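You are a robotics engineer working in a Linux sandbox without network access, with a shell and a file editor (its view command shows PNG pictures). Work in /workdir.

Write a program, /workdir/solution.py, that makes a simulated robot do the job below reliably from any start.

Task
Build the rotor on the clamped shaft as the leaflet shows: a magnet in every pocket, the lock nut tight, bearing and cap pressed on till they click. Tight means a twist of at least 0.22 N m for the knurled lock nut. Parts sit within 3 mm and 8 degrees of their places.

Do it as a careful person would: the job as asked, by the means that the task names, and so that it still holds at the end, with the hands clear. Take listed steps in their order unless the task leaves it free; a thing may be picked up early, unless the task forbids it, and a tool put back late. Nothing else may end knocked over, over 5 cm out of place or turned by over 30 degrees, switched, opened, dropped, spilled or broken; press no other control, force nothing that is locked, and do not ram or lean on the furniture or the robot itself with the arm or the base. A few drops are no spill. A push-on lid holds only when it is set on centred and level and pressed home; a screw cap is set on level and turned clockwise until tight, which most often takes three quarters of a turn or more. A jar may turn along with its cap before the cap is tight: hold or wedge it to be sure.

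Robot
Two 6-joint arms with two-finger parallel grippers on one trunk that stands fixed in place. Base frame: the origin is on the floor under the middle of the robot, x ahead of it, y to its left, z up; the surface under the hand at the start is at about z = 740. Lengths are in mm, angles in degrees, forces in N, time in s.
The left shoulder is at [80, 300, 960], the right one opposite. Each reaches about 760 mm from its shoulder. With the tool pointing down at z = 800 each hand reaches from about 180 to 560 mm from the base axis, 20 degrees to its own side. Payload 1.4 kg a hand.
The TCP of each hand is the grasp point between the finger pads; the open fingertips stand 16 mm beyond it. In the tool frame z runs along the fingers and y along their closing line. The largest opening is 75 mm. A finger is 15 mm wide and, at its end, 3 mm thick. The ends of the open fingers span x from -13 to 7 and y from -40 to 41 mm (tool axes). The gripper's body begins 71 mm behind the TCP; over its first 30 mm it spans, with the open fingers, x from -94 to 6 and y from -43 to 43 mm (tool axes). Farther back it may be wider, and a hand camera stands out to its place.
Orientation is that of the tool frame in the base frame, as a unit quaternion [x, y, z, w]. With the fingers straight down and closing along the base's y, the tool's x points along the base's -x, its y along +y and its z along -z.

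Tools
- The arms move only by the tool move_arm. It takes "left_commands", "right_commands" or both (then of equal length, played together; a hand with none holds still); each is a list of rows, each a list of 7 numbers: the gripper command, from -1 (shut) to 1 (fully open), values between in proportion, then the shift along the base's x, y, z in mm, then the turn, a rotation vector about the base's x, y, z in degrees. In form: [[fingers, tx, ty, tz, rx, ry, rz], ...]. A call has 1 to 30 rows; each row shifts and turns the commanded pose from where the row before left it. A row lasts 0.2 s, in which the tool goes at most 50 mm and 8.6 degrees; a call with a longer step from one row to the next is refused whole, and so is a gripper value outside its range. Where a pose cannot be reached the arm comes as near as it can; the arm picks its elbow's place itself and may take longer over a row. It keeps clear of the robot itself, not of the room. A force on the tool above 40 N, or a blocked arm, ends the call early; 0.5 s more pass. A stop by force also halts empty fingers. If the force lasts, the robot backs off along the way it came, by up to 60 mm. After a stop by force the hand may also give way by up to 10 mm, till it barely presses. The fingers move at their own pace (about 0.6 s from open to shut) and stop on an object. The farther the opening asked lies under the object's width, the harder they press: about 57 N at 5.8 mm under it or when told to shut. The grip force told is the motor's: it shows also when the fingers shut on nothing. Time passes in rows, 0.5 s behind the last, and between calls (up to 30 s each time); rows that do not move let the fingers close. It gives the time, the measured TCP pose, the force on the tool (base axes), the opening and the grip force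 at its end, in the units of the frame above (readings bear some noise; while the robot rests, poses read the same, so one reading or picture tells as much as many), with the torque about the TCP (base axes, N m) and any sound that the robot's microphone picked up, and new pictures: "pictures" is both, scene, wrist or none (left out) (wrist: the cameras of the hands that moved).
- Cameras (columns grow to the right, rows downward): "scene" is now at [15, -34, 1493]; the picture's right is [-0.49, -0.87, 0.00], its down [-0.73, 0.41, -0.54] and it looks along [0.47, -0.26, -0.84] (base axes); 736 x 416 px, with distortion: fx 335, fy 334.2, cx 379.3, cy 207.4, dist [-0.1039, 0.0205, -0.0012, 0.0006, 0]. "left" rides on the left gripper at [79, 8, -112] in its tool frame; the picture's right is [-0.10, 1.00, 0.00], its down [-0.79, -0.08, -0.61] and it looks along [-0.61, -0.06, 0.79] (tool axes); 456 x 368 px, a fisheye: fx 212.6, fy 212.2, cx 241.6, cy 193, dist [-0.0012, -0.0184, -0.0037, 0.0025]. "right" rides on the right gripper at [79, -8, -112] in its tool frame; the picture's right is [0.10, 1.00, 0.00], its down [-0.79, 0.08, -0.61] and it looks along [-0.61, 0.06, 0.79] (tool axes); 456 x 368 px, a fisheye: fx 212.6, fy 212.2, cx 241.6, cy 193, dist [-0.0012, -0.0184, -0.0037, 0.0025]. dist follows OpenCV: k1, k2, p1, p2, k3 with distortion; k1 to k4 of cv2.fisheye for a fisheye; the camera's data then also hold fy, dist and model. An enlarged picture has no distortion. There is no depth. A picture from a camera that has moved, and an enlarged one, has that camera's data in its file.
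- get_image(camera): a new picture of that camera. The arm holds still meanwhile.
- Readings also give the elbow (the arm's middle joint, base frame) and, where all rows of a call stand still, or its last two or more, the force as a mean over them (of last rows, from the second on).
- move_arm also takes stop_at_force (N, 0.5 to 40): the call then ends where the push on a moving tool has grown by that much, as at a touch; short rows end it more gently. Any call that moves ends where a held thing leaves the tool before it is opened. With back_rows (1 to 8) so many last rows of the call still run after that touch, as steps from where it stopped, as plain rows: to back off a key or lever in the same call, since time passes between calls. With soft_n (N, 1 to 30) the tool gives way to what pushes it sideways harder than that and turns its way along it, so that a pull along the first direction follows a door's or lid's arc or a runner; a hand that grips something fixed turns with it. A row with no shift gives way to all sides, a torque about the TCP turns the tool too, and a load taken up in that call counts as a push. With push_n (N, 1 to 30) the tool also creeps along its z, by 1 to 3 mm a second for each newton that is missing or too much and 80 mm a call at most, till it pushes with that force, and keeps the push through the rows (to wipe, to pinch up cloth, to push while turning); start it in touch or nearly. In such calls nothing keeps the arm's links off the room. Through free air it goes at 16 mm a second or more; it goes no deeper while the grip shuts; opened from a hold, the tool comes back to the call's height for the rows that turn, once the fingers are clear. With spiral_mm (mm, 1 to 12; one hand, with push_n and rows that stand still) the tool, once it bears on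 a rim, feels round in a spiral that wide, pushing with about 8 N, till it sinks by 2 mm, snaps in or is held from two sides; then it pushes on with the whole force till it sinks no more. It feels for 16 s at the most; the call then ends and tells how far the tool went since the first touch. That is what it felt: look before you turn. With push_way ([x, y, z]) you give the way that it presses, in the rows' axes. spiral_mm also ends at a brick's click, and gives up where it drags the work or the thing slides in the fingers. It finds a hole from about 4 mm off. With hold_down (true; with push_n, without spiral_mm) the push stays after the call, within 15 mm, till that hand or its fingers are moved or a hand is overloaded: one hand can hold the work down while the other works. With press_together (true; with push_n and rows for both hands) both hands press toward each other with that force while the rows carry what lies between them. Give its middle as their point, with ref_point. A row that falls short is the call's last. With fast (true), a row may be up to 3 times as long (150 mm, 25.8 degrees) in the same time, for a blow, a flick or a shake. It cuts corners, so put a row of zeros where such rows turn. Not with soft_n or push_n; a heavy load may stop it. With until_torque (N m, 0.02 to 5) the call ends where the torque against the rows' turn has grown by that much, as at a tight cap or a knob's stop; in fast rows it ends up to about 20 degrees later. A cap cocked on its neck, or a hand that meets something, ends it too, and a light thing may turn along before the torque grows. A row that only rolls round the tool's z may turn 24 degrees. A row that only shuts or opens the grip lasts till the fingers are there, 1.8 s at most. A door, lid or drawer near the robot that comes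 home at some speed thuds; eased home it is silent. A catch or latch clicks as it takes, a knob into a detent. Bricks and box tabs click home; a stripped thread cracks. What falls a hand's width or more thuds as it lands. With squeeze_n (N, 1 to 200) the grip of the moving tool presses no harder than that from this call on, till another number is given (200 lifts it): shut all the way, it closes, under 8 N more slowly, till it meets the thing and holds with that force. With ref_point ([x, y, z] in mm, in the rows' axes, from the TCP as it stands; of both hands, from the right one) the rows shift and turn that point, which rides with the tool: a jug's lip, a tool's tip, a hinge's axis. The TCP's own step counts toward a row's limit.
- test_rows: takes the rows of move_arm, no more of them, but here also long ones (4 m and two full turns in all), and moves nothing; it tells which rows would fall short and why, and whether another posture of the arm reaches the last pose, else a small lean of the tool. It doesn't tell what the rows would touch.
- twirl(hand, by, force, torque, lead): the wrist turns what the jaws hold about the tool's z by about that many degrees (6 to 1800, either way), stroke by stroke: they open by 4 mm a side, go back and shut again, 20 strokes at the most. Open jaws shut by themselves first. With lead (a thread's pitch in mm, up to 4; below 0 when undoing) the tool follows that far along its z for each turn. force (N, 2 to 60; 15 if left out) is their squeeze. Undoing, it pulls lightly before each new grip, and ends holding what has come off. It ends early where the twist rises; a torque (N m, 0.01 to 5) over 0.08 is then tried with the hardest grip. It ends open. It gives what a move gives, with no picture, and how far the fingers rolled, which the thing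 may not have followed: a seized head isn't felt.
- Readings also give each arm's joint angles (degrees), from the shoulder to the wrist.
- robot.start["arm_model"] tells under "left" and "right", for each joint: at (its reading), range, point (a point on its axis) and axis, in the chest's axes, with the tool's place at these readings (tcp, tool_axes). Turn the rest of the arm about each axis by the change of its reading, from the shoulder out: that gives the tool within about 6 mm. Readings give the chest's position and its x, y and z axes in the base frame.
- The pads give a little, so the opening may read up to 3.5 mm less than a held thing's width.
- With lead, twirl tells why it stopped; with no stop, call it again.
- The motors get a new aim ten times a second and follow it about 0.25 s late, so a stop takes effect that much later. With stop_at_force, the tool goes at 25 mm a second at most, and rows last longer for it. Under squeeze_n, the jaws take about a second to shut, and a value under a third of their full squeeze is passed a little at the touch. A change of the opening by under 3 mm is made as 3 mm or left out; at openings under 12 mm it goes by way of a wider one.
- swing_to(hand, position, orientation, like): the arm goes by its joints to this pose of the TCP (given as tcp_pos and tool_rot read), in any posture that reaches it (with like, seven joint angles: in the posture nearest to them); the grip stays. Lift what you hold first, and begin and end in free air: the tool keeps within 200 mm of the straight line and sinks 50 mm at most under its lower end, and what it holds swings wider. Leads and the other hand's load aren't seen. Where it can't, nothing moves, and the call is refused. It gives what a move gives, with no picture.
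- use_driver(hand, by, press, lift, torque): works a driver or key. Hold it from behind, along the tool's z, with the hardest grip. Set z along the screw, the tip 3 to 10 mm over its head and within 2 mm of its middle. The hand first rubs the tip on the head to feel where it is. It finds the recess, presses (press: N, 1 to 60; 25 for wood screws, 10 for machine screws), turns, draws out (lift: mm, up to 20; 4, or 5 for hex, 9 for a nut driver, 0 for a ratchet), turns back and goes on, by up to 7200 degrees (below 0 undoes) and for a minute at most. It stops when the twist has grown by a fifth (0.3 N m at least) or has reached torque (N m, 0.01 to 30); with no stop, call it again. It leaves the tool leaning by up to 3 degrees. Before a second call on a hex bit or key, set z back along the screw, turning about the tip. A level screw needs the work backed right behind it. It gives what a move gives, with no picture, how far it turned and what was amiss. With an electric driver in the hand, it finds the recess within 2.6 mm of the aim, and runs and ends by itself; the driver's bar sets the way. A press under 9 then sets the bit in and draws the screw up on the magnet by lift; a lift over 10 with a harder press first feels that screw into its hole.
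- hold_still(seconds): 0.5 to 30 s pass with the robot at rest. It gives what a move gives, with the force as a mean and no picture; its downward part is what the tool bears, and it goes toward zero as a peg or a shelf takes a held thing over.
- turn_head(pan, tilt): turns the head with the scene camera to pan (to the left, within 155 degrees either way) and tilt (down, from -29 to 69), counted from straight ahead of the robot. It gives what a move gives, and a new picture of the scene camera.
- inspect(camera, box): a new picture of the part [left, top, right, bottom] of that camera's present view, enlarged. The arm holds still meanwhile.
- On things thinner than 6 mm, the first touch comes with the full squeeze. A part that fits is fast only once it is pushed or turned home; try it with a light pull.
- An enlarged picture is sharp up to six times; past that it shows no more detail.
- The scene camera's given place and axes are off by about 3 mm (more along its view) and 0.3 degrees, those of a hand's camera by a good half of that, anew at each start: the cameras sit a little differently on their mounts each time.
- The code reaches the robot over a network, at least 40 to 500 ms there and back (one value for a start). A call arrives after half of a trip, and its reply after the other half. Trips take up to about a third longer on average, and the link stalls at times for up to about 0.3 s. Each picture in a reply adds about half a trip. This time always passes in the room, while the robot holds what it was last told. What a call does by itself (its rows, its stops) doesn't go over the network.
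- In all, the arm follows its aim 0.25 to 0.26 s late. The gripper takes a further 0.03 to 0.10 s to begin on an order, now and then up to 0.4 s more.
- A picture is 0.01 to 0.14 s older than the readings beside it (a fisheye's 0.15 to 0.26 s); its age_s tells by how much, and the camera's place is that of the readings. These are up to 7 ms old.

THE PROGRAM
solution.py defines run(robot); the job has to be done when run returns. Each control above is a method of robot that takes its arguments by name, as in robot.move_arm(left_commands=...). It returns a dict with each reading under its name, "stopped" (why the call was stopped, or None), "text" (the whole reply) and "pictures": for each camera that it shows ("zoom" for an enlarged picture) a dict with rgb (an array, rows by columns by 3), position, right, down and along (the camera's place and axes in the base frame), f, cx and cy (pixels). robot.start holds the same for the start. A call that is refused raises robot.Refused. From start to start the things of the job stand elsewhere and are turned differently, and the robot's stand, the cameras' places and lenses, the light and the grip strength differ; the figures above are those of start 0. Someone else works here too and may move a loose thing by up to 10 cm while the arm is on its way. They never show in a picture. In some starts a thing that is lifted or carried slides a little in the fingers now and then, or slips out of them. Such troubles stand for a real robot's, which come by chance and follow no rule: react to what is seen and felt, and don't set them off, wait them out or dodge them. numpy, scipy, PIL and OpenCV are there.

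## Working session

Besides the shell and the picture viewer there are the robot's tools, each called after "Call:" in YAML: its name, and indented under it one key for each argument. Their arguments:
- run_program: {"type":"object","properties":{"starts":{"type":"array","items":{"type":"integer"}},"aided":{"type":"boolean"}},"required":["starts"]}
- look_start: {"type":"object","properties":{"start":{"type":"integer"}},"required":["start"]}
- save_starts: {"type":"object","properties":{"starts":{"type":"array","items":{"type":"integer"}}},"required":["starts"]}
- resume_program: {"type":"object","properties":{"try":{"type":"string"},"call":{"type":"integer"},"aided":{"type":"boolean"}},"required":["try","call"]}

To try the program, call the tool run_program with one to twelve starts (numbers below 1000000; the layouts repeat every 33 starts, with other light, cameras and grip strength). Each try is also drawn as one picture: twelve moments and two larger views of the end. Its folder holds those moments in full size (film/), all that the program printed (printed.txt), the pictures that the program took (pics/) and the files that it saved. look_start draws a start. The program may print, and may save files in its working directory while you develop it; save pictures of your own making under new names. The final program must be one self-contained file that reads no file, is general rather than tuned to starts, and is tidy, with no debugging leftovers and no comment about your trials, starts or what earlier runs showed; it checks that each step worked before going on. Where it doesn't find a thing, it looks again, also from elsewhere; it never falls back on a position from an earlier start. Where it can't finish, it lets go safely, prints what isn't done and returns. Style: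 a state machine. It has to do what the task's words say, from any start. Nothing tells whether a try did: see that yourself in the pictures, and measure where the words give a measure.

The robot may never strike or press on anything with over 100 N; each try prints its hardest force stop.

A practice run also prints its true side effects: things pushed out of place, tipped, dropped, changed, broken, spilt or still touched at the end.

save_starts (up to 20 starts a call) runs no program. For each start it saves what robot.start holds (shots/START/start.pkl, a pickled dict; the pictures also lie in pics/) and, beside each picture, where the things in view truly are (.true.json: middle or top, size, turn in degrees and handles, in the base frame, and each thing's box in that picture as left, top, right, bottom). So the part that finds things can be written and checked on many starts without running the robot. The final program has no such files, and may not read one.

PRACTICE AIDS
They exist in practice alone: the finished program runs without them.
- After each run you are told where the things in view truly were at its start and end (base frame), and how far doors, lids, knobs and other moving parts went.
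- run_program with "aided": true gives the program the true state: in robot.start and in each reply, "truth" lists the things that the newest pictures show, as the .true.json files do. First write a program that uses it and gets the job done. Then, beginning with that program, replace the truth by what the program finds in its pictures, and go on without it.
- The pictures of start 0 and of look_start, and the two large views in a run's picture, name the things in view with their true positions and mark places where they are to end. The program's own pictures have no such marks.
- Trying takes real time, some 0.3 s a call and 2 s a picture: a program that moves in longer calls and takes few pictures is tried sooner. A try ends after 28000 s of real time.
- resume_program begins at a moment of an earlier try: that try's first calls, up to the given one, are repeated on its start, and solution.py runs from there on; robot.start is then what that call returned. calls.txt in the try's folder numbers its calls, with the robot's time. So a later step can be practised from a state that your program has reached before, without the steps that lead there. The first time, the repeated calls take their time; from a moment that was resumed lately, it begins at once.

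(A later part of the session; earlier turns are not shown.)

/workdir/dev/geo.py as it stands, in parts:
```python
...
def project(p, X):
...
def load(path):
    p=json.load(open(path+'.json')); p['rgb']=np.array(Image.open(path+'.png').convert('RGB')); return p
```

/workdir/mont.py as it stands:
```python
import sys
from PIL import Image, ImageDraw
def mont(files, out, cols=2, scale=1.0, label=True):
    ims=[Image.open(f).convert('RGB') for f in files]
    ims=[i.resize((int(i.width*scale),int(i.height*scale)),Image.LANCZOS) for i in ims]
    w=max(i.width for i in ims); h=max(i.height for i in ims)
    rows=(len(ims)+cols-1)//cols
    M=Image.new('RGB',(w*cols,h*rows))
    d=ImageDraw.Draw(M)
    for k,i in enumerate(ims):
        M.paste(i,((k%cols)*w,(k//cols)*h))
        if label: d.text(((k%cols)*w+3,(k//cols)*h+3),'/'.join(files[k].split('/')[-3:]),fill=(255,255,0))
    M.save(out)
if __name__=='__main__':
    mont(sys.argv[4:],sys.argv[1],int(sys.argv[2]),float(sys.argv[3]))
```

View /tmp/m1.png

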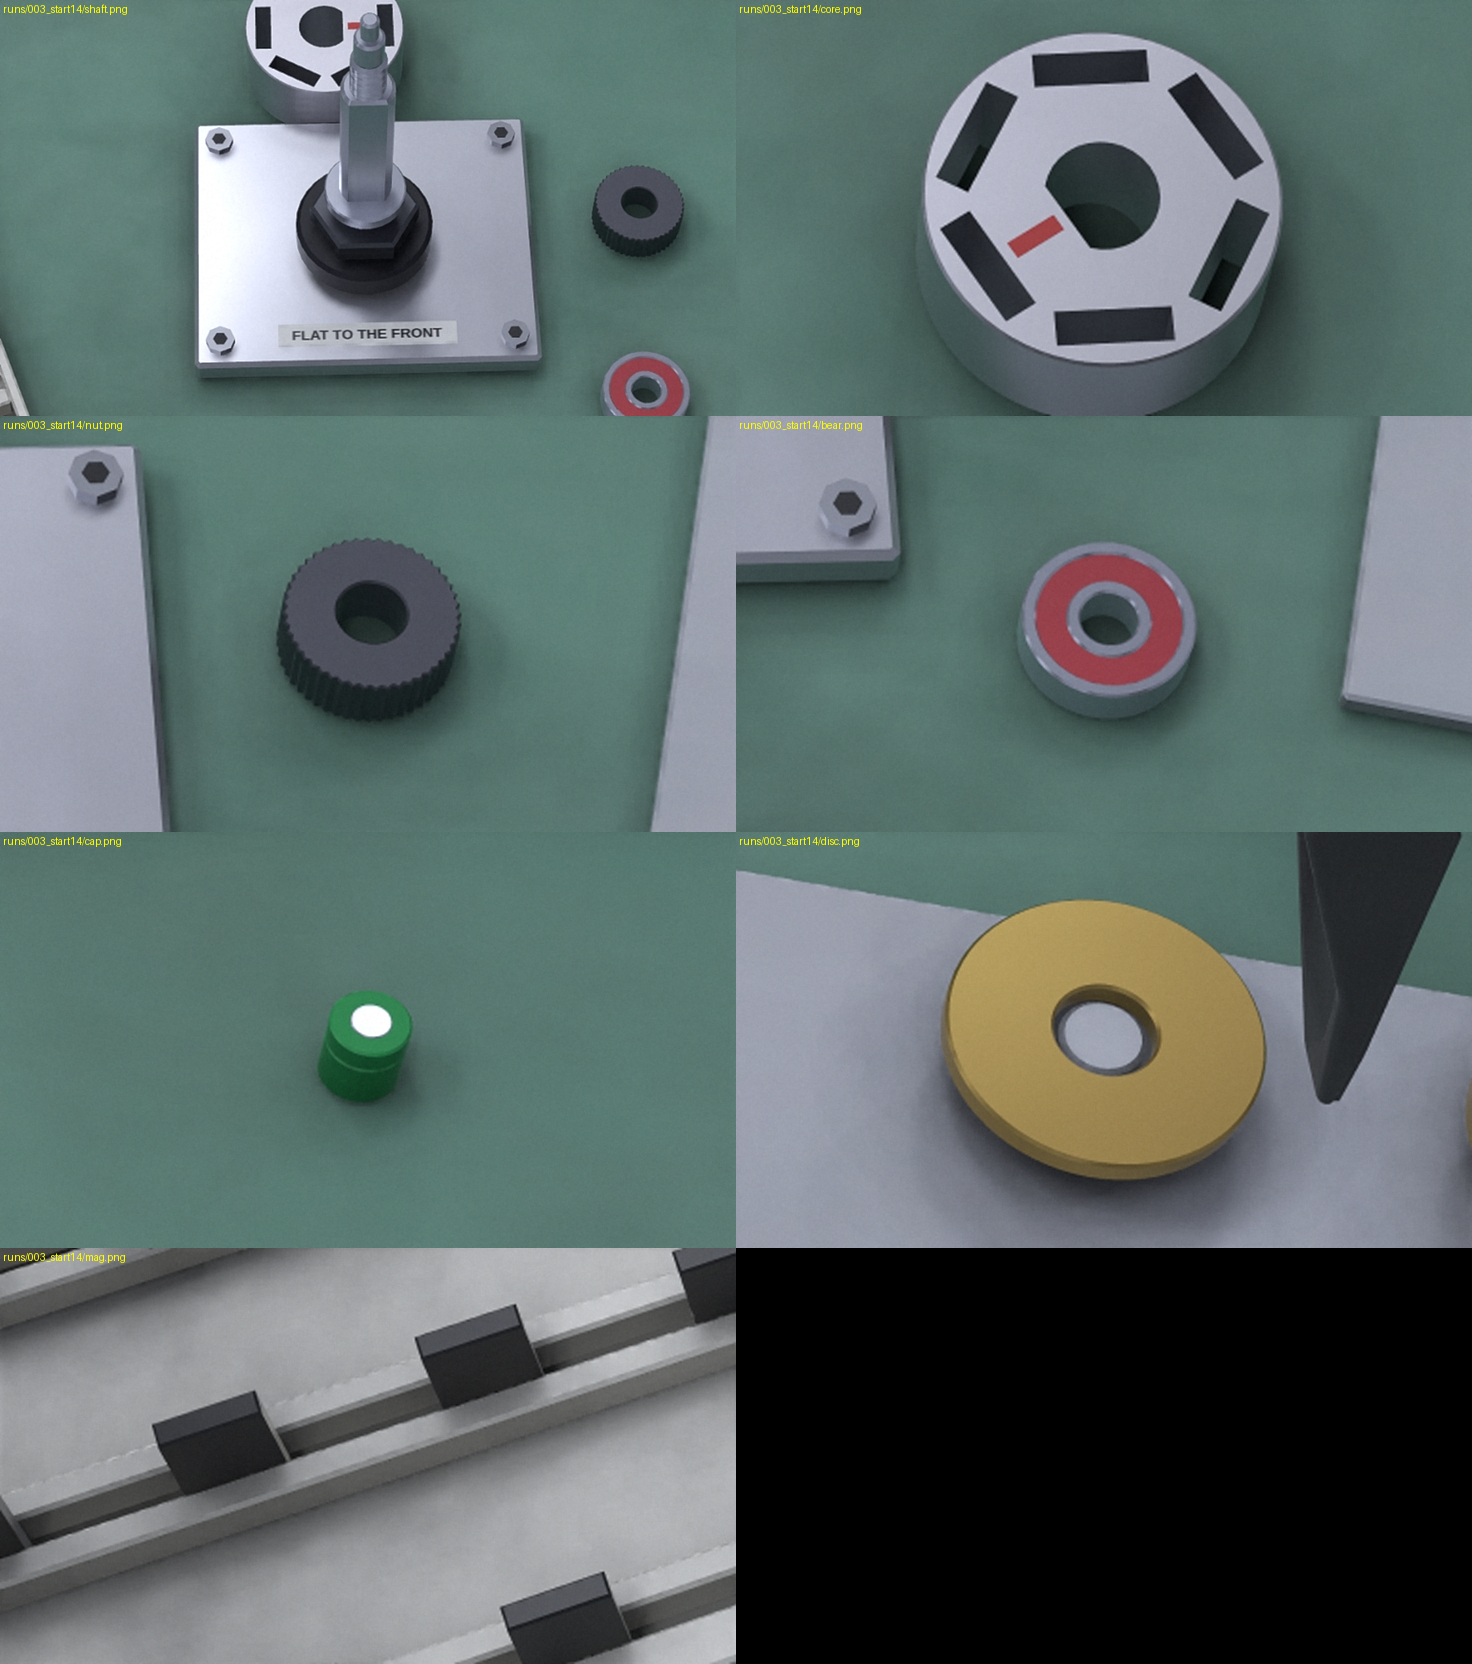

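```bash
cd /workdir; R=runs/004_start14/pics;  cat $R/005_zoom.json;  cat $R/004_right.json; python3 mont.py /tmp/m3.png 3 1 $R/004_right.png $R/005_zoom.png $R/079_right.png $R/084_right.png $R/085_zoom.png $R/091_zoom.png
```

```text
{"position": [366.0, -91.3, 1042.7], "right": [-0.1002, 0.9948, 0.02], "down": [0.7662, 0.0643, 0.6394], "along": [0.6347, 0.0795, -0.7687], "f": 550.6, "cx": 201.3, "cy": 252.5, "age_s": 0.239}{"position": [366.0, -91.3, 1042.7], "right": [-0.1002, 0.9948, 0.02], "down": [0.7662, 0.0643, 0.6393], "along": [0.6347, 0.0794, -0.7687], "f": 212.6, "cx": 241.6, "cy": 193.0, "fy": 212.2, "dist": [-0.0012, -0.0184, -0.0037, 0.0025], "model": "fisheye", "age_s": 0.24}
```

View /tmp/m3.png

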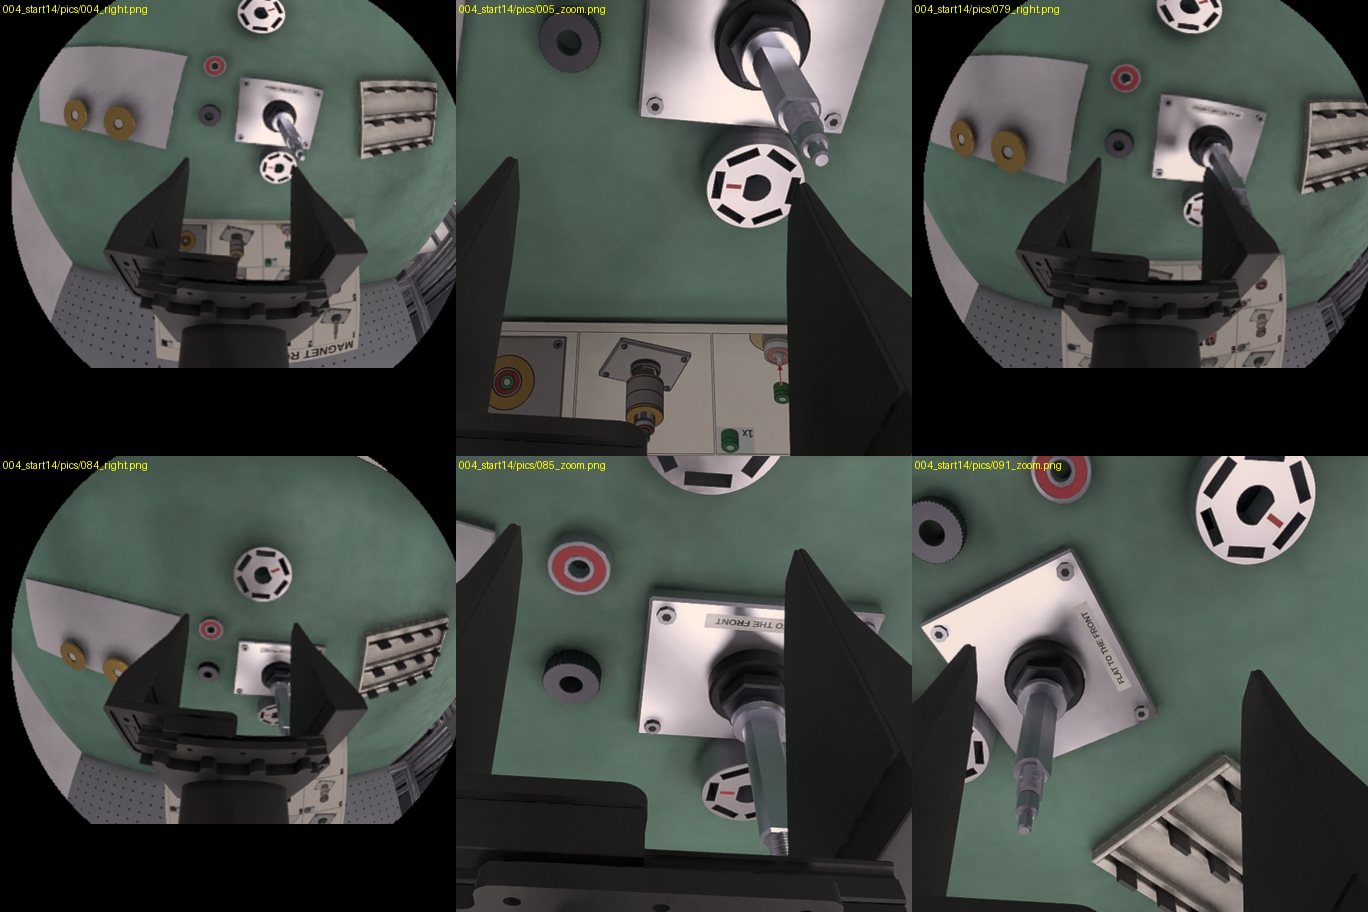

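```bash
cd /workdir; cat > dev/kin.py <<'EOF'
import numpy as np
from scipy.spatial.transform import Rotation as Rot
SIDE={'left':1,'right':-1}
L1=264.0; L2=np.hypot(241.9,71.5); A2=np.degrees(np.arctan2(241.9,-71.5))-120.23
L3=74.0; TOOL=np.array([44.0,0,166.2])
def rx(a): c,s=np.cos(np.radians(a)),np.sin(np.radians(a)); return np.array([[1,0,0],[0,c,-s],[0,s,c]])
def ry(a): c,s=np.cos(np.radians(a)),np.sin(np.radians(a)); return np.array([[c,0,s],[0,1,0],[-s,0,c]])
def rz(a): c,s=np.cos(np.radians(a)),np.sin(np.radians(a)); return np.array([[c,-s,0],[s,c,0],[0,0,1]])
def six(q): q=np.array(q,float); return q[[0,1,3,4,5,6]]
def fk(h,q):
    m=-SIDE[h]
    R0=rz(m*q[0]); p=np.array([60,300.*SIDE[h],960])+R0@[20,0,0]
    p=p+R0@ry(q[1])@[0,0,L1]+R0@ry(q[1]+q[2]+A2)@[0,0,L2]
    R=R0@ry(q[1]+q[2]+q[3]); p=p+R@[0,0,L3]
    R=R@rx(m*(q[4]-90))@rz(m*q[5])
    return p+R@TOOL,R
def ik(h,p,R):
    m=-SIDE[h]
    w=p-R@TOOL-[60,300.*SIDE[h],960]
    a=np.degrees(np.arctan2(w[1],w[0])); Q=rz(-a)@R
    z=Q[:,2]; b=-np.degrees(np.arcsin(z[1])); t=np.degrees(np.arctan2(z[0],z[2]))%360
    S=(ry(t)@rx(b)).T@Q; roll=np.degrees(np.arctan2(S[1,0],S[0,0]))
    r=np.hypot(w[0],w[1])-20-L3*np.sin(np.radians(t)); zz=w[2]-L3*np.cos(np.radians(t))
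    c=(r*r+zz*zz-L1*L1-L2*L2)/(2*L1*L2)
    if abs(c)>1: return None
    e=np.arccos(c); q1=np.degrees(np.arctan2(r,zz)-np.arctan2(L2*np.sin(e),L1+L2*np.cos(e))); q2=np.degrees(e)-A2
    return np.array([m*a,q1,q2,t-q1-q2,90+m*b,m*roll])
EOF
python3 - <<'EOF'
import sys,pickle; sys.path.insert(0,'/workdir/dev')
from kin import *
np.set_printoptions(precision=2,suppress=True,linewidth=200)
L=pickle.load(open('runs/004_start14/log.pkl','rb'))
for tag,cmd,r in L[::6]:
  for h in ('right',):
    q=six(r[h+'_joint angles']); p,R=fk(h,q); Rr=Rot.from_quat(r[h+'_tool_rot']).as_matrix()
    print(tag,p-r[h+'_tcp_pos'],Rot.from_matrix(R@Rr.T).as_rotvec(degrees=True), ik(h,np.array(r[h+'_tcp_pos']),Rr)-q)
for i in (0,12,16):
    r=pickle.load(open(f'shots/{i}/start.pkl','rb')); h='left'
    q=six(r[h+'_joint angles']); p,R=fk(h,q); Rr=Rot.from_quat(r[h+'_tool_rot']).as_matrix()
    print(q,p-r[h+'_tcp_pos'],Rot.from_matrix(R@Rr.T).as_rotvec(degrees=True), ik(h,np.array(r[h+'_tcp_pos']),Rr)-q)
    for h in ('left','right'):
        am=r['arm_model'][h]; P=np.array(am['point']); T=np.array(am['tool_axes']).T
        c=r['pictures'][h]; Rr=Rot.from_quat(r[h+'_tool_rot']).as_matrix()
        print('  ',np.linalg.norm(P[3]-P[1]),np.linalg.norm(P[4]-P[3]),(am['tcp']-P[6])@T,(P[6]-P[4])@T, (c['position']-r[h+'_tcp_pos'])@Rr, np.array([c['right'],c['down'],c['along']]).dot(Rr).ravel())
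EOF
```

```text
goto [-0.16  0.23 -0.13] [ 0.   -0.06  0.11] [-0.05  0.09 -0.15  0.12  0.    0.07]
ax0 1 [-0.24  0.29  0.15] [ 0.06  0.12 -0.02] [-0.01 -0.13  0.25 -0.2   0.1  -0.03]
ax0 1 [ 0.07  0.39 -0.05] [ 0.   -0.02  0.01] [-0.04 -0.08  0.15 -0.05 -0.01 -0.03]
ax0 -1 [-0.06 -0.34 -0.15] [-0.15  0.04  0.02] [-0.01 -0.09  0.12 -0.13 -0.11  0.01]
ax0 -1 [-0.36  0.23  0.45] [-0.03 -0.07 -0.01] [-0.06  0.14 -0.15  0.05 -0.06 -0.08]
ax1 1 [ 0.05 -0.38 -0.09] [-0.01  0.04 -0.11] [ 0.06  0.01 -0.05 -0.    0.01 -0.05]
ax1 -1 [-0.12  0.19 -0.1 ] [ 0.05 -0.03  0.01] [-0.02  0.11 -0.22  0.16  0.03 -0.01]
ax1 -1 [ 0.17 -0.16  0.07] [-0.03  0.05 -0.08] [ 0.03 -0.13  0.24 -0.17 -0.01 -0.05]
ax2 1 [0.03 0.04 0.28] [0.08 0.06 0.02] [ 0.03 -0.07  0.18 -0.13  0.1   0.05]
ax2 1 [ 0.16 -0.13  0.17] [ 0.03 -0.03  0.02] [0.02 0.01 0.02 0.   0.01 0.04]
ax2 -1 [0.34 0.15 0.31] [ 0.03 -0.06  0.02] [ 0.   -0.08  0.23 -0.09  0.    0.02]
goto [ 0.17 -0.22 -0.13] [-0.01  0.   -0.08] [ 0.04 -0.02  0.01  0.   -0.01 -0.05]Traceback (most recent call last):
  File "<stdin>", line 7, in <module>
KeyError: 'right_joint angles'
```

```bash
cd /workdir; python3 - <<'EOF'
import sys,pickle; sys.path.insert(0,'/workdir/dev')
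from kin import *
np.set_printoptions(precision=3,suppress=True,linewidth=200)
L=pickle.load(open('runs/004_start14/log.pkl','rb'))
print(L[3][2].keys(), L[3][2]['text']); print(L[4][2].keys(), L[4][2]['text']); print(L[1][2].keys());print(L[1][2]['text'])
for i in (0,12,16):
    r=pickle.load(open(f'shots/{i}/start.pkl','rb')); h='left'
    q=six(r[h+'_joint angles']); p,R=fk(h,q); Rr=Rot.from_quat(r[h+'_tool_rot']).as_matrix()
    print(q,p-r[h+'_tcp_pos'],Rot.from_matrix(R@Rr.T).as_rotvec(degrees=True), ik(h,np.array(r[h+'_tcp_pos']),Rr)-q)
    for h in ('left','right'):
        am=r['arm_model'][h]; P=np.array(am['point']); T=np.array(am['tool_axes']).T
        c=r['pictures'][h]; Rr=Rot.from_quat(r[h+'_tool_rot']).as_matrix()
        print('  ',np.linalg.norm(P[3]-P[1]),np.linalg.norm(P[4]-P[3]),(am['tcp']-P[6])@T,(P[6]-P[4])@T, (c['position']-r[h+'_tcp_pos'])@Rr, np.array([c['right'],c['down'],c['along']]).dot(Rr).ravel())
EOF
```

```text
dict_keys(['stopped', 'text', 'taken', 'pictures']) taken
dict_keys(['stopped', 'text', '2.59 times; it has an f, cx and cy of its own', 'pictures']) 2.59 times; it has an f, cx and cy of its own
dict_keys(['stopped', 'text', 't', 'left_tcp_pos', 'left_tool_rot', 'left_contact_force', 'left_wrist_torque', 'left_grip_width', 'left_grip_force', 'left_joint angles', 'left_elbow', 'right_tcp_pos', 'right_tool_rot', 'right_contact_force', 'right_wrist_torque', 'right_grip_width', 'right_grip_force', 'right_joint angles', 'right_elbow', 'right hand out of reach, approached as far as the arm can', "right joints allow a turn about the tool's z of", 'chest position', 'chest axes', 'head pan, tilt', 'pictures'])
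t: 3.0
left_tcp_pos: [396.1, 300.2, 884.9]
left_tool_rot: [0.004, 1.0, 0.004, -0.004]
left_contact_force: [0.5, -0.3, -0.4]
left_wrist_torque: [-0.01, 0.0, 0.0]
left_grip_width: 74.9
left_grip_force: 0.1
left_joint angles: [0.3, 27.0, 0.0, 93.0, 60.5, 90.5, -0.2]
left_elbow: [200.0, 298.9, 1195.0]
right_tcp_pos: [448.1, -80.8, 932.5]
right_tool_rot: [-0.001, 1.0, 0.011, 0.016]
right_contact_force: [-2.4, -1.1, -1.5]
right_wrist_torque: [0.05, -0.08, 0.03]
right_grip_width: 74.9
right_grip_force: 0.1
right_joint angles: [26.8, 52.1, 0.0, 39.8, 85.9, 89.6, 26.7]
right_elbow: [263.9, -196.9, 1122.0]
right hand out of reach, approached as far as the arm can: row 6 (row 6: joint 4 at its end (1 is at the shoulder); short by 19.0 mm and 0.0 degrees)
right joints allow a turn about the tool's z of: [90.0, -10.0]
chest position: [-0.1, 0.1, 959.9]
chest axes: [[1.0, 0.0001, 0.0], [-0.0001, 1.0, 0.0], [0.0, 0.0, 1.0]]
head pan, tilt: [-1.6, 61.7]
[ 0.2 27.  93.1 59.7 89.6 -0.3] [-0.251 -0.012  0.125] [-0.056  0.029 -0.157] [ 0.004  0.034 -0.026 -0.037  0.056  0.161]
   263.99850378363885 252.29754259603877 [ 43.98    0.    130.948] [  0.003   0.59  109.303] [  78.803    8.252 -112.569] [-0.099  0.995  0.002 -0.787 -0.077 -0.612 -0.609 -0.063  0.791]
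   263.99821969096683 252.24565407554599 [ 44.042   0.051 130.941] [ -0.045  -1.238 109.297] [  79.535   -7.676 -112.94 ] [ 0.097  0.995  0.001 -0.788  0.077 -0.611 -0.608  0.059  0.791]
[ 0.  26.9 92.5 62.  90.5 -0.2] [ 0.098  0.104 -0.199] [-0.075  0.026  0.024] [ 0.051 -0.057  0.033 -0.002  0.074  0.029]
   263.9938256853747 252.18497179649702 [ 44.02   -0.077 131.021] [ -0.064  -0.571 109.233] [  78.457    7.928 -112.675] [-0.097  0.995  0.001 -0.787 -0.076 -0.612 -0.609 -0.061  0.791]
   264.0002083332511 252.2694194705335 [ 43.959  -0.039 131.015] [  0.063   0.363 109.298] [  79.143   -7.599 -112.992] [ 0.097  0.995 -0.001 -0.786  0.076 -0.614 -0.611  0.061  0.79 ]
[-41.3  27.7  91.8  59.8  89.6 -41.2] [-0.006 -0.372 -0.053] [-0.067  0.012 -0.132] [-0.033  0.015 -0.037 -0.032  0.044  0.098]
   263.9957196622703 252.24262129941485 [ 44.037  -0.021 130.998] [  0.327   0.349 109.209] [  79.402    7.469 -112.694] [-0.1    0.995 -0.001 -0.786 -0.079 -0.613 -0.61  -0.06   0.79 ]
   263.957193499249 252.2600443986324 [ 43.958   0.057 130.924] [  0.01    0.376 109.302] [  78.438   -8.05  -113.109] [ 0.097  0.995 -0.001 -0.787  0.076 -0.613 -0.61   0.06   0.79 ]
```

```bash
cd /workdir; cat > dev/h.py <<'EOF'
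import numpy as np, pickle
from scipy.spatial.transform import Rotation as Rot
from PIL import Image
from kin import *
np.set_printoptions(precision=2,suppress=True,linewidth=200)
DOWN=np.diag([-1.,1,-1])
def toolR(yaw,lean=0): return rz(yaw)@ry(-lean)@DOWN
def rv(R): return Rot.from_matrix(R).as_rotvec(degrees=True)
LO=np.array([-148,-88,2,-86,4,-116]); HI=np.array([173,118,175,85,176,116])
def ok(h,p,R):
    q=ik(h,np.array(p,float),R); return q is not None and (q>=LO).all() and (q<=HI).all()
class H:
    def __init__(s,robot):
        s.robot=robot; s.r=robot.start; s.log=[]; s.quiet=False
        s.cmd={h:s.pose(h) for h in('left','right')}
        s.g={h:float(np.clip(s.r[h+'_grip_width']/37.5-1,-1,1)) for h in('left','right')}
    def rec(s,tag,r,show=None):
        if 't' in r: s.r=r
        s.log.append((tag,dict(s.cmd),r,s.r))
        if show and not s.quiet: s.show(show,tag)
        return r
    def save(s): pickle.dump(s.log,open('log.pkl','wb'))
    def pose(s,h): return np.array(s.r[h+'_tcp_pos'],float),Rot.from_quat(s.r[h+'_tool_rot']).as_matrix()
    def q(s,h): return six(s.r[h+'_joint angles'])
    def show(s,h,tag=''):
        p,R=s.pose(h); cp,cR=s.cmd[h]; r=s.r; qc=ik(h,cp,cR)
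        extra={k:v for k,v in r.items() if not k.startswith(('left_','right_','chest','head','text','pictures','truth','stopped')) and k!='t' and 'joints allow' not in k}
        print(tag,'t',r['t'],'p',p,'dp',p-cp,'dq',None if qc is None else (s.q(h)-qc).round(1),'F',r[h+'_contact_force'],'w',r[h+'_grip_width'],r['stopped'] or '',extra or '')
    def goto(s,h,p,R=None,g=None,step=40,rstep=7,tag='goto',hold=0,**kw):
        cp,cR=s.cmd[h]; R=cR if R is None else R; p=np.array(p,float)
        if not ok(h,p,R): print('UNREACHABLE',tag,p,ik(h,p,R)); return None
        if g is not None: s.g[h]=g
        d=p-cp; v=rv(R@cR.T)
        n=int(max(1,np.ceil(np.linalg.norm(d)/step),np.ceil(np.linalg.norm(v)/rstep)))
        rows=[[s.g[h],*map(float,d/n),*map(float,v/n)]]*n+[[s.g[h],0,0,0,0,0,0]]*hold
        s.cmd[h]=(p,R)
        while rows:
            r=s.robot.move_arm(**{h+'_commands':rows[:30]},**kw); rows=rows[30:]
        return s.rec(tag,r,h)
    def swing(s,h,p,R,tag='swing'):
        p=np.array(p,float); q=ik(h,p,R)
        r=s.robot.swing_to(hand=h,position=list(p),orientation=list(Rot.from_matrix(R).as_quat()),like=[q[0],q[1],0,*q[2:]])
        s.cmd[h]=(p,R); return s.rec(tag,r,h)
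    def gq(s,h,q,**kw): return s.goto(h,*fk(h,q),**kw)
    def rel(s,h,d,**kw): return s.goto(h,s.cmd[h][0]+np.array(d,float),**kw)
    def zoom(s,cam,box,tag='zoom'): return s.rec(tag,s.robot.inspect(camera=cam,box=[float(b) for b in box]))['pictures']['zoom']
    def img(s,cam,tag='img'): return s.rec(tag,s.robot.get_image(camera=cam))['pictures'][cam]
EOF
cat > solution.py <<'EOF'
import sys; sys.path.insert(0,'/workdir/dev')
from h import *; from geo import *
def run(robot):
    s=H(robot); h='right'
    s.swing('left',[130,560,960],toolR(75))
    s.swing('right',[130,-560,960],toolR(-75))
    for pan,tilt in ((0,60),(60,35),(-60,35),(0,20)):
        s.rec('head',robot.turn_head(pan=pan,tilt=tilt))
    s.swing(h,[380,-200,900],toolR(20,10))
    s.goto(h,[400,-120,860],toolR(20,10))
    for i in range(3): s.rec('hold',robot.hold_still(seconds=2),h)
    q0=ik(h,*s.cmd[h])
    for j in range(6):
        q=q0.copy()
        for d in [1]*6+[-1]*12+[1]*6:
            q[j]+=0.15*d*(1 if j<3 else 2)
            s.gq(h,q,tag='j%d %+d'%(j,d))
    s.save()
EOF
```

```text
(no output)
```

Call:
run_program:
  starts: [14]

```text
start 14: the program ran to its end; ended at 154 s after 155 calls; force stops 0; side effects: none; picture: runs/005_start14/film.png
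truly, at the start (base frame, mm): balance disc middle [474.0, -272.0, 759.0], turned -103.0 degrees; rotor core middle [535.0, -18.0, 753.0], turned 0.0 degrees; magnet block middle [333.0, 241.0, 759.0], turned -70.0 degrees; magnet block middle [349.0, 198.0, 759.0], turned -70.0 degrees; magnet block middle [365.0, 155.0, 759.0], turned -70.0 degrees; magnet block middle [380.0, 112.0, 759.0], turned -70.0 degrees; magnet block middle [385.0, 260.0, 759.0], turned -70.0 degrees; magnet block middle [401.0, 217.0, 759.0], turned -70.0 degrees; balance disc middle [452.0, -364.0, 759.0], turned -103.0 degrees; rotor core middle [313.0, -73.0, 753.0], turned -149.0 degrees; magnet block middle [416.0, 174.0, 759.0], turned -70.0 degrees; magnet block middle [432.0, 130.0, 759.0], turned -70.0 degrees; magnet block middle [437.0, 279.0, 759.0], turned -70.0 degrees; magnet block middle [452.0, 236.0, 759.0], turned -70.0 degrees; magnet block middle [468.0, 193.0, 759.0], turned -70.0 degrees; magnet block middle [484.0, 149.0, 759.0], turned -70.0 degrees
truly, at the end (base frame, mm): balance disc middle [474.0, -272.0, 759.0], turned -103.0 degrees; rotor core middle [535.0, -18.0, 753.0], turned 0.0 degrees; magnet block middle [333.0, 241.0, 759.0], turned -70.0 degrees; magnet block middle [349.0, 198.0, 759.0], turned -70.0 degrees; magnet block middle [365.0, 155.0, 759.0], turned -70.0 degrees; magnet block middle [380.0, 112.0, 759.0], turned -70.0 degrees; magnet block middle [385.0, 260.0, 759.0], turned -70.0 degrees; magnet block middle [401.0, 217.0, 759.0], turned -70.0 degrees; balance disc middle [452.0, -364.0, 759.0], turned -103.0 degrees; rotor core middle [313.0, -73.0, 753.0], turned -149.0 degrees; magnet block middle [416.0, 174.0, 759.0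], turned -70.0 degrees; magnet block middle [432.0, 130.0, 759.0], turned -70.0 degrees; magnet block middle [437.0, 279.0, 759.0], turned -70.0 degrees; magnet block middle [452.0, 236.0, 759.0], turned -70.0 degrees; magnet block middle [468.0, 193.0, 759.0], turned -70.0 degrees; magnet block middle [484.0, 149.0, 759.0], turned -70.0 degrees
 136.9 p [ 398.1 -119.5  858.2] dp [-1.52 -0.59 -1.8 ] dq [-0.   0.   0.3 -0.1 -0.2 -0.2] F [-0.7, -0.3, -0.5] w 74.9  
j5 +1 t 137.8 p [ 398.1 -119.5  858.3] dp [-1.45 -0.81 -1.7 ] dq [-0.   0.   0.3 -0.1 -0.2 -0.5] F [-1.5, -0.1, -1.1] w 74.9  
j5 -1 t 138.7 p [ 398.2 -119.5  858.3] dp [-1.42 -0.59 -1.7 ] dq [-0.   0.   0.3 -0.1 -0.2 -0.2] F [-0.3, 0.1, -0.2] w 74.9  
j5 -1 t 139.6 p [ 398.4 -119.7  858.3] dp [-1.29 -0.57 -1.7 ] dq [-0.   0.   0.3 -0.1 -0.2  0. ] F [-0.1, -0.1, -0.6] w 74.9  
j5 -1 t 140.5 p [ 398.5 -119.9  858.4] dp [-1.27 -0.55 -1.6 ] dq [-0.   0.   0.3 -0.1 -0.2 -0.1] F [-0.1, 0.0, 0.4] w 74.9  
j5 -1 t 141.4 p [ 398.5 -119.9  858.4] dp [-1.34 -0.33 -1.6 ] dq [-0.   0.   0.3 -0.1 -0.2  0.3] F [0.3, 0.7, -0.1] w 74.9  
j5 -1 t 142.3 p [ 398.5 -120.   858.6] dp [-1.42 -0.22 -1.4 ] dq [-0.   0.   0.3 -0.1 -0.2  0.2] F [-0.3, -0.5, -0.8] w 74.9  
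j5 -1 t 143.2 p [ 398.6 -120.3  858.6] dp [-1.4 -0.3 -1.4] dq [-0.   0.   0.3 -0.1 -0.2  0.3] F [-0.4, 0.5, -0.7] w 74.9  
j5 -1 t 144.1 p [ 399.  -120.3  858.5] dp [-1.08 -0.08 -1.5 ] dq [-0.   0.   0.3 -0.2 -0.2  0.3] F [-0.7, -0.4, -0.6] w 74.9  
j5 -1 t 145.0 p [ 399.3 -120.   858.5] dp [-0.86  0.43 -1.5 ] dq [-0.   0.   0.3 -0.3 -0.2  0.3] F [0.5, 0.6, 0.7] w 74.9  
j5 -1 t 146.0 p [ 399.  -120.6  859.3] dp [-1.24  0.05 -0.7 ] dq [-0.1  0.   0.1  0.1 -0.2  0.3] F [-0.8, 0.1, 0.7] w 74.9  
j5 -1 t 146.9 p [ 399.8 -120.4  859.2] dp [-0.52  0.46 -0.8 ] dq [-0.   0.   0.1 -0.1 -0.2  0.4] F [0.4, -0.2, -0.2] w 74.9  
j5 -1 t 147.8 p [ 399.7 -122.2  859.8] dp [-0.71 -1.12 -0.2 ] dq [-0.1  0.  -0.   0.3 -0.   0.4] F [1.4, 0.7, 0.7] w 74.9  
j5 -1 t 148.7 p [ 400.9 -121.1  859.7] dp [ 0.41  0.19 -0.3 ] dq [-0.1  0.  -0.  -0.1 -0.2  0.3] F [0.8, 0.6, 0.0] w 74.9  
j5 +1 t 149.6 p [ 400.8 -120.8  859.7] dp [ 0.39  0.28 -0.3 ] dq [-0.   0.  -0.  -0.1 -0.1  0. ] F [0.8, -0.4, 0.1] w 74.9  
j5 +1 t 150.5 p [ 400.5 -120.7  859.6] dp [ 0.18  0.16 -0.4 ] dq [-0.   0.  -0.  -0.1 -0.1 -0.2] F [0.0, -0.7, 0.9] w 74.9  
j5 +1 t 151.3 p [ 400.5 -120.7  859.6] dp [ 0.26 -0.05 -0.4 ] dq [-0.   0.  -0.  -0.1 -0.  -0.2] F [-0.3, -0.3, -0.4] w 74.9  
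j5 +1 t 152.2 p [ 400.5 -120.5  859.6] dp [ 0.34 -0.07 -0.4 ] dq [-0.   0.  -0.  -0.1 -0.  -0.2] F [0.4, -0.3, -1.0] w 74.9  
j5 +1 t 153.2 p [ 400.4 -120.4  859.6] dp [ 0.32 -0.18 -0.4 ] dq [-0.   0.  -0.  -0.1 -0.  -0.3] F [0.4, 0.1, 0.9] w 74.9  
j5 +1 t 154.1 p [ 400.4 -120.2  859.6] dp [ 0.4 -0.2 -0.4] dq [-0.   0.  -0.  -0.1 -0.  -0.4] F [0.0, -0.5, -1.6] w 74.9
```

```bash
cd /workdir; R=$(ls -d runs/* | tail -1); echo $R; head -7 $R/printed.txt; python3 - <<EOF
import sys,pickle; sys.path.insert(0,'/workdir/dev')
from h import *
L=pickle.load(open('$R/log.pkl','rb'))
for j in range(6):
    rows=[(ik('right',*c['right']),six(r['right_joint angles'])) for t,c,r,_ in L if t.startswith('j%d'%j)]
    c=np.array([a for a,b in rows]); m=np.array([b for a,b in rows])
    print('j',j,'cmd ',' '.join('%5.2f'%x for x in c[:,j]-c[-1,j])); print('    read',' '.join('%5.2f'%x for x in m[:,j]-c[-1,j]));print('    others ptp',np.ptp(m,axis=0))
EOF
python3 mont.py /tmp/m3.png 2 1 $R/pics/00[1-9]_scene.png
```

```text
runs/005_start14
swing t 1.7 p [130.2 561.6 958.6] dp [ 0.2  1.6 -1.4] dq [ 0.   0.2  0.  -0.4  0.2  0.4] F [0.6, -2.1, -1.6] w 74.9  
swing t 3.5 p [ 130.7 -562.7  959. ] dp [ 0.7 -2.7 -1. ] dq [ 0.1  0.4 -0.3 -0.4  0.3 -0.2] F [-1.3, -0.9, 0.5] w 74.9  
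swing t 13.4 p [ 381.5 -198.2  902.6] dp [1.5 1.8 2.6] dq [ 0.  -0.2 -0.3 -0.  -0.3  0.5] F [-0.3, -0.8, 0.7] w 74.9  
goto t 14.7 p [ 397.6 -119.7  861.1] dp [-2.4  0.3  1.1] dq [ 0.1 -0.4  0.3  0.2 -0.1  0.2] F [-2.1, -1.3, -0.2] w 74.9  
hold t 17.4 p [ 397.6 -119.6  861.3] dp [-2.4  0.4  1.3] dq [ 0.1 -0.4  0.3  0.2 -0.2  0.1] F [-1.2, -0.8, -0.7] w 74.9  
hold t 20.1 p [ 397.5 -119.3  861.3] dp [-2.5  0.7  1.3] dq [ 0.2 -0.4  0.3  0.2 -0.2  0.2] F [-0.2, -0.6, 0.5] w 74.9  
hold t 22.8 p [ 397.6 -119.2  861.3] dp [-2.4  0.8  1.3] dq [ 0.2 -0.4  0.3  0.2 -0.2  0.2] F [-0.9, -0.1, -0.3] w 74.9  
j 0 cmd   0.15  0.30  0.45  0.60  0.75  0.90  0.75  0.60  0.45  0.30  0.15  0.00 -0.15 -0.30 -0.45 -0.60 -0.75 -0.90 -0.75 -0.60 -0.45 -0.30 -0.15  0.00
    read  0.19  0.19  0.29  0.39  0.59  0.79  0.69  0.39  0.39  0.29  0.29  0.09 -0.21 -0.31 -0.31 -0.41 -0.71 -0.81 -0.81 -0.71 -0.61 -0.51 -0.41 -0.31
    others ptp [1.6 0.2 0.2 0.1 0.1 0.5]
j 1 cmd   0.15  0.30  0.45  0.60  0.75  0.90  0.75  0.60  0.45  0.30  0.15  0.00 -0.15 -0.30 -0.45 -0.60 -0.75 -0.90 -0.75 -0.60 -0.45 -0.30 -0.15  0.00
    read -0.20 -0.10  0.50  0.50  0.50  0.50  0.50  0.50  0.50  0.50  0.40  0.40  0.40  0.30  0.10  0.00 -0.50 -0.50 -0.50 -0.50 -0.50 -0.50 -0.50 -0.20
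    others ptp [0.2 1.  0.5 0.7 0.2 0.1]
j 2 cmd   0.15  0.30  0.45  0.60  0.75  0.90  0.75  0.60  0.45  0.30  0.15  0.00 -0.15 -0.30 -0.45 -0.60 -0.75 -0.90 -0.75 -0.60 -0.45 -0.30 -0.15  0.00
    read  0.09  0.29  0.29  0.49  0.79  1.09  1.09  0.89  0.69  0.29  0.19  0.09 -0.21 -0.31 -0.71 -0.81 -1.01 -1.21 -1.11 -0.81 -0.61 -0.51 -0.01  0.09
    others ptp [0.3 0.3 2.3 0.8 0.2 0.1]
j 3 cmd   0.30  0.60  0.90  1.20  1.50  1.80  1.50  1.20  0.90  0.60  0.30  0.00 -0.30 -0.60 -0.90 -1.20 -1.50 -1.80 -1.50 -1.20 -0.90 -0.60 -0.30  0.00
    read  0.52  0.52  0.82  1.42  1.42  1.52  1.52  1.42  1.02  0.92  0.62  0.32  0.42 -0.48 -0.48 -1.08 -1.48 -1.68 -1.78 -1.28 -1.08 -1.08 -0.28 -0.28
    others ptp [0.4 0.2 0.5 3.3 0.4 0.2]
j 4 cmd   0.30  0.60  0.90  1.20  1.50  1.80  1.50  1.20  0.90  0.60  0.30  0.00 -0.30 -0.60 -0.90 -1.20 -1.50 -1.80 -1.50 -1.20 -0.90 -0.60 -0.30  0.00
    read  0.18  0.18  0.58  0.98  1.28  1.38  1.38  1.28  1.08  0.88  0.68  0.28 -0.02 -0.32 -0.32 -0.82 -1.32 -1.42 -1.42 -1.42 -0.82 -0.92 -0.32 -0.42
    others ptp [0.3 0.1 0.2 0.3 2.8 0.2]
j 5 cmd   0.30  0.60  0.90  1.20  1.50  1.80  1.50  1.20  0.90  0.60  0.30  0.00 -0.30 -0.60 -0.90 -1.20 -1.50 -1.80 -1.50 -1.20 -0.90 -0.60 -0.30  0.00
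    read  0.00  0.40  0.40  1.10  1.30  1.30  1.30  1.20  0.80  0.90  0.50  0.30  0.00 -0.30 -0.60 -0.80 -1.10 -1.50 -1.50 -1.40 -1.10 -0.80 -0.60 -0.40
    others ptp [0.1 0.1 0.3 0.6 0.4 2.8]
```

View /tmp/m3.png

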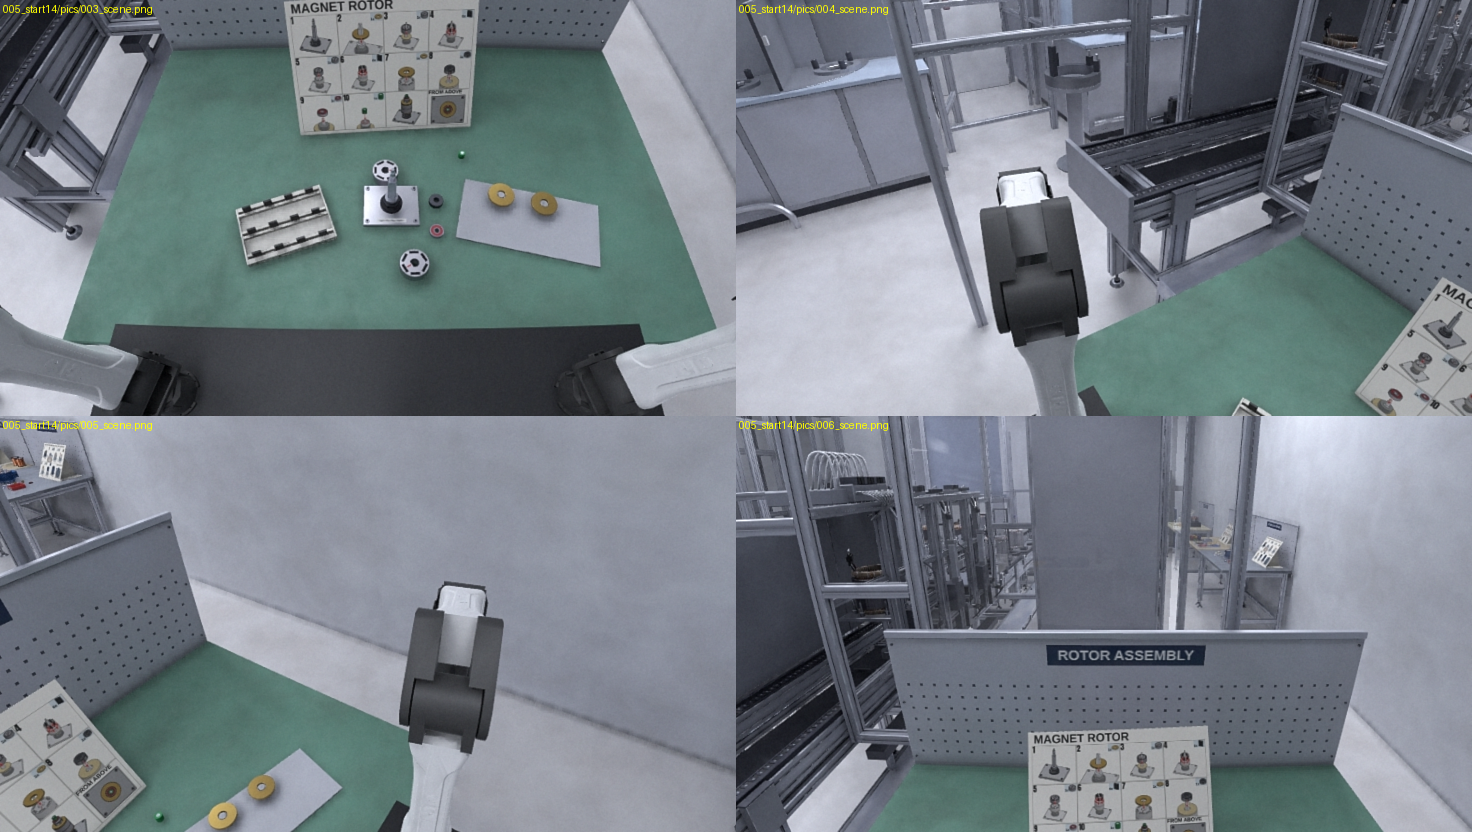

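```bash
cd /workdir
cat > solution.py <<'EOF'
import sys; sys.path.insert(0,'/workdir/dev')
from h import *; from geo import *
def run(robot):
    s=H(robot); s.quiet=True
    S=np.array([454.2,-26.9,0])
    rng=np.random.default_rng(0)
    s.swing('left',[130,560,960],toolR(75))
    s.swing('right',[130,-560,960],toolR(-75))
    s.rec('head',robot.turn_head(pan=0,tilt=60))
    s.zoom('scene',[340,165,440,235],'headzoom')
    for h in ('right','left'):
        sg=SIDE[h]
        az=np.degrees(np.arctan2(S[1]-300*sg,S[0]-60))
        s.swing(h,[330,150*sg,930],toolR(az,10))
        n=0
        while n<24:
            yaw=az+rng.uniform(-100,100); lean=rng.uniform(0,30)
            p=S+[rng.uniform(-60,30),rng.uniform(-40,40),rng.uniform(915,950)]
            R=rz(az)@ry(-lean)@rz(yaw-az)@DOWN
            if not ok(h,p,R): continue
            cp,cR=s.cmd[h]
            if not all(ok(h,cp+(p-cp)*t,Rot.from_rotvec(rv(R@cR.T)*t,degrees=True).as_matrix()@cR) for t in np.linspace(0,1,10)): continue
            o=p+R@[79,0,-112.8]; c=dict(position=o,right=R@[-.098*sg,.995,0],down=R@[-.787,-.077*sg,-.612],along=R@[-.609,-.06*sg,.791],f=212.6,cx=241.6,cy=193,model='fisheye',dist=[0,-.018,0,0])
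            uv=project(c,S+[0,0,755])[0]
            if uv[1]>175 or uv[1]<60 or abs(uv[0]-240)>110: continue
            n+=1
            s.goto(h,p,R,hold=1)
            s.zoom(h,[max(uv[0]-85,0),max(uv[1]-70,0),uv[0]+85,uv[1]+100],'view_'+h)
        s.swing(h,[130,560*sg,960],toolR(75*sg))
    s.save()
EOF
```

```text
(no output)
```

Call:
run_program:
  starts: [14,47]

```text
start 14: the program ran to its end; ended at 171 s after 104 calls; force stops 0; side effects: none; picture: runs/006_start14/film.png
truly, at the start (base frame, mm): balance disc middle [474.0, -272.0, 759.0], turned -103.0 degrees; rotor core middle [535.0, -18.0, 753.0], turned 0.0 degrees; magnet block middle [333.0, 241.0, 759.0], turned -70.0 degrees; magnet block middle [349.0, 198.0, 759.0], turned -70.0 degrees; magnet block middle [365.0, 155.0, 759.0], turned -70.0 degrees; magnet block middle [380.0, 112.0, 759.0], turned -70.0 degrees; magnet block middle [385.0, 260.0, 759.0], turned -70.0 degrees; magnet block middle [401.0, 217.0, 759.0], turned -70.0 degrees; balance disc middle [452.0, -364.0, 759.0], turned -103.0 degrees; rotor core middle [313.0, -73.0, 753.0], turned -149.0 degrees; magnet block middle [416.0, 174.0, 759.0], turned -70.0 degrees; magnet block middle [432.0, 130.0, 759.0], turned -70.0 degrees; magnet block middle [437.0, 279.0, 759.0], turned -70.0 degrees; magnet block middle [452.0, 236.0, 759.0], turned -70.0 degrees; magnet block middle [468.0, 193.0, 759.0], turned -70.0 degrees; magnet block middle [484.0, 149.0, 759.0], turned -70.0 degrees
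truly, at the end (base frame, mm): balance disc middle [474.0, -272.0, 759.0], turned -103.0 degrees; rotor core middle [535.0, -18.0, 753.0], turned 0.0 degrees; magnet block middle [333.0, 241.0, 759.0], turned -70.0 degrees; magnet block middle [349.0, 198.0, 759.0], turned -70.0 degrees; magnet block middle [365.0, 155.0, 759.0], turned -70.0 degrees; magnet block middle [380.0, 112.0, 759.0], turned -70.0 degrees; magnet block middle [385.0, 260.0, 759.0], turned -70.0 degrees; magnet block middle [401.0, 217.0, 759.0], turned -70.0 degrees; balance disc middle [452.0, -364.0, 759.0], turned -103.0 degrees; rotor core middle [313.0, -73.0, 753.0], turned -149.0 degrees; magnet block middle [416.0, 174.0, 759.0], turned -70.0 degrees; magnet block middle [432.0, 130.0, 759.0], turned -70.0 degrees; magnet block middle [437.0, 279.0, 759.0], turned -70.0 degrees; magnet block middle [452.0, 236.0, 759.0], turned -70.0 degrees; magnet block middle [468.0, 193.0, 759.0], turned -70.0 degrees; magnet block middle [484.0, 149.0, 759.0], turned -70.0 degrees

start 47: the program ran to its end; ended at 191 s after 104 calls; force stops 0; side effects: none; picture: runs/006_start47/film.png
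truly, at the start (base frame, mm): balance disc middle [474.0, -272.0, 759.0], turned -103.0 degrees; rotor core middle [535.0, -18.0, 753.0], turned 0.0 degrees; magnet block middle [333.0, 241.0, 759.0], turned -70.0 degrees; magnet block middle [349.0, 198.0, 759.0], turned -70.0 degrees; magnet block middle [365.0, 155.0, 759.0], turned -70.0 degrees; magnet block middle [380.0, 112.0, 759.0], turned -70.0 degrees; magnet block middle [385.0, 260.0, 759.0], turned -70.0 degrees; magnet block middle [401.0, 217.0, 759.0], turned -70.0 degrees; balance disc middle [452.0, -364.0, 759.0], turned -103.0 degrees; rotor core middle [313.0, -73.0, 753.0], turned -149.0 degrees; magnet block middle [416.0, 174.0, 759.0], turned -70.0 degrees; magnet block middle [432.0, 130.0, 759.0], turned -70.0 degrees; magnet block middle [437.0, 279.0, 759.0], turned -70.0 degrees; magnet block middle [452.0, 236.0, 759.0], turned -70.0 degrees; magnet block middle [468.0, 193.0, 759.0], turned -70.0 degrees; magnet block middle [484.0, 149.0, 759.0], turned -70.0 degrees
truly, at the end (base frame, mm): balance disc middle [474.0, -272.0, 759.0], turned -103.0 degrees; rotor core middle [535.0, -18.0, 753.0], turned 0.0 degrees; magnet block middle [333.0, 241.0, 759.0], turned -70.0 degrees; magnet block middle [349.0, 198.0, 759.0], turned -70.0 degrees; magnet block middle [365.0, 155.0, 759.0], turned -70.0 degrees; magnet block middle [380.0, 112.0, 759.0], turned -70.0 degrees; magnet block middle [385.0, 260.0, 759.0], turned -70.0 degrees; magnet block middle [401.0, 217.0, 759.0], turned -70.0 degrees; balance disc middle [452.0, -364.0, 759.0], turned -103.0 degrees; rotor core middle [313.0, -73.0, 753.0], turned -149.0 degrees; magnet block middle [416.0, 174.0, 759.0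], turned -70.0 degrees; magnet block middle [432.0, 130.0, 759.0], turned -70.0 degrees; magnet block middle [437.0, 279.0, 759.0], turned -70.0 degrees; magnet block middle [452.0, 236.0, 759.0], turned -70.0 degrees; magnet block middle [468.0, 193.0, 759.0], turned -70.0 degrees; magnet block middle [484.0, 149.0, 759.0], turned -70.0 degrees
```

```bash
cd /workdir; R=$(ls -d runs/* | tail -2 | head -1); echo $R; python3 mont.py /tmp/m3.png 4 0.8 $(ls $R/pics/*_zoom.png | awk 'NR%4==2')
```

```text
runs/006_start14
```

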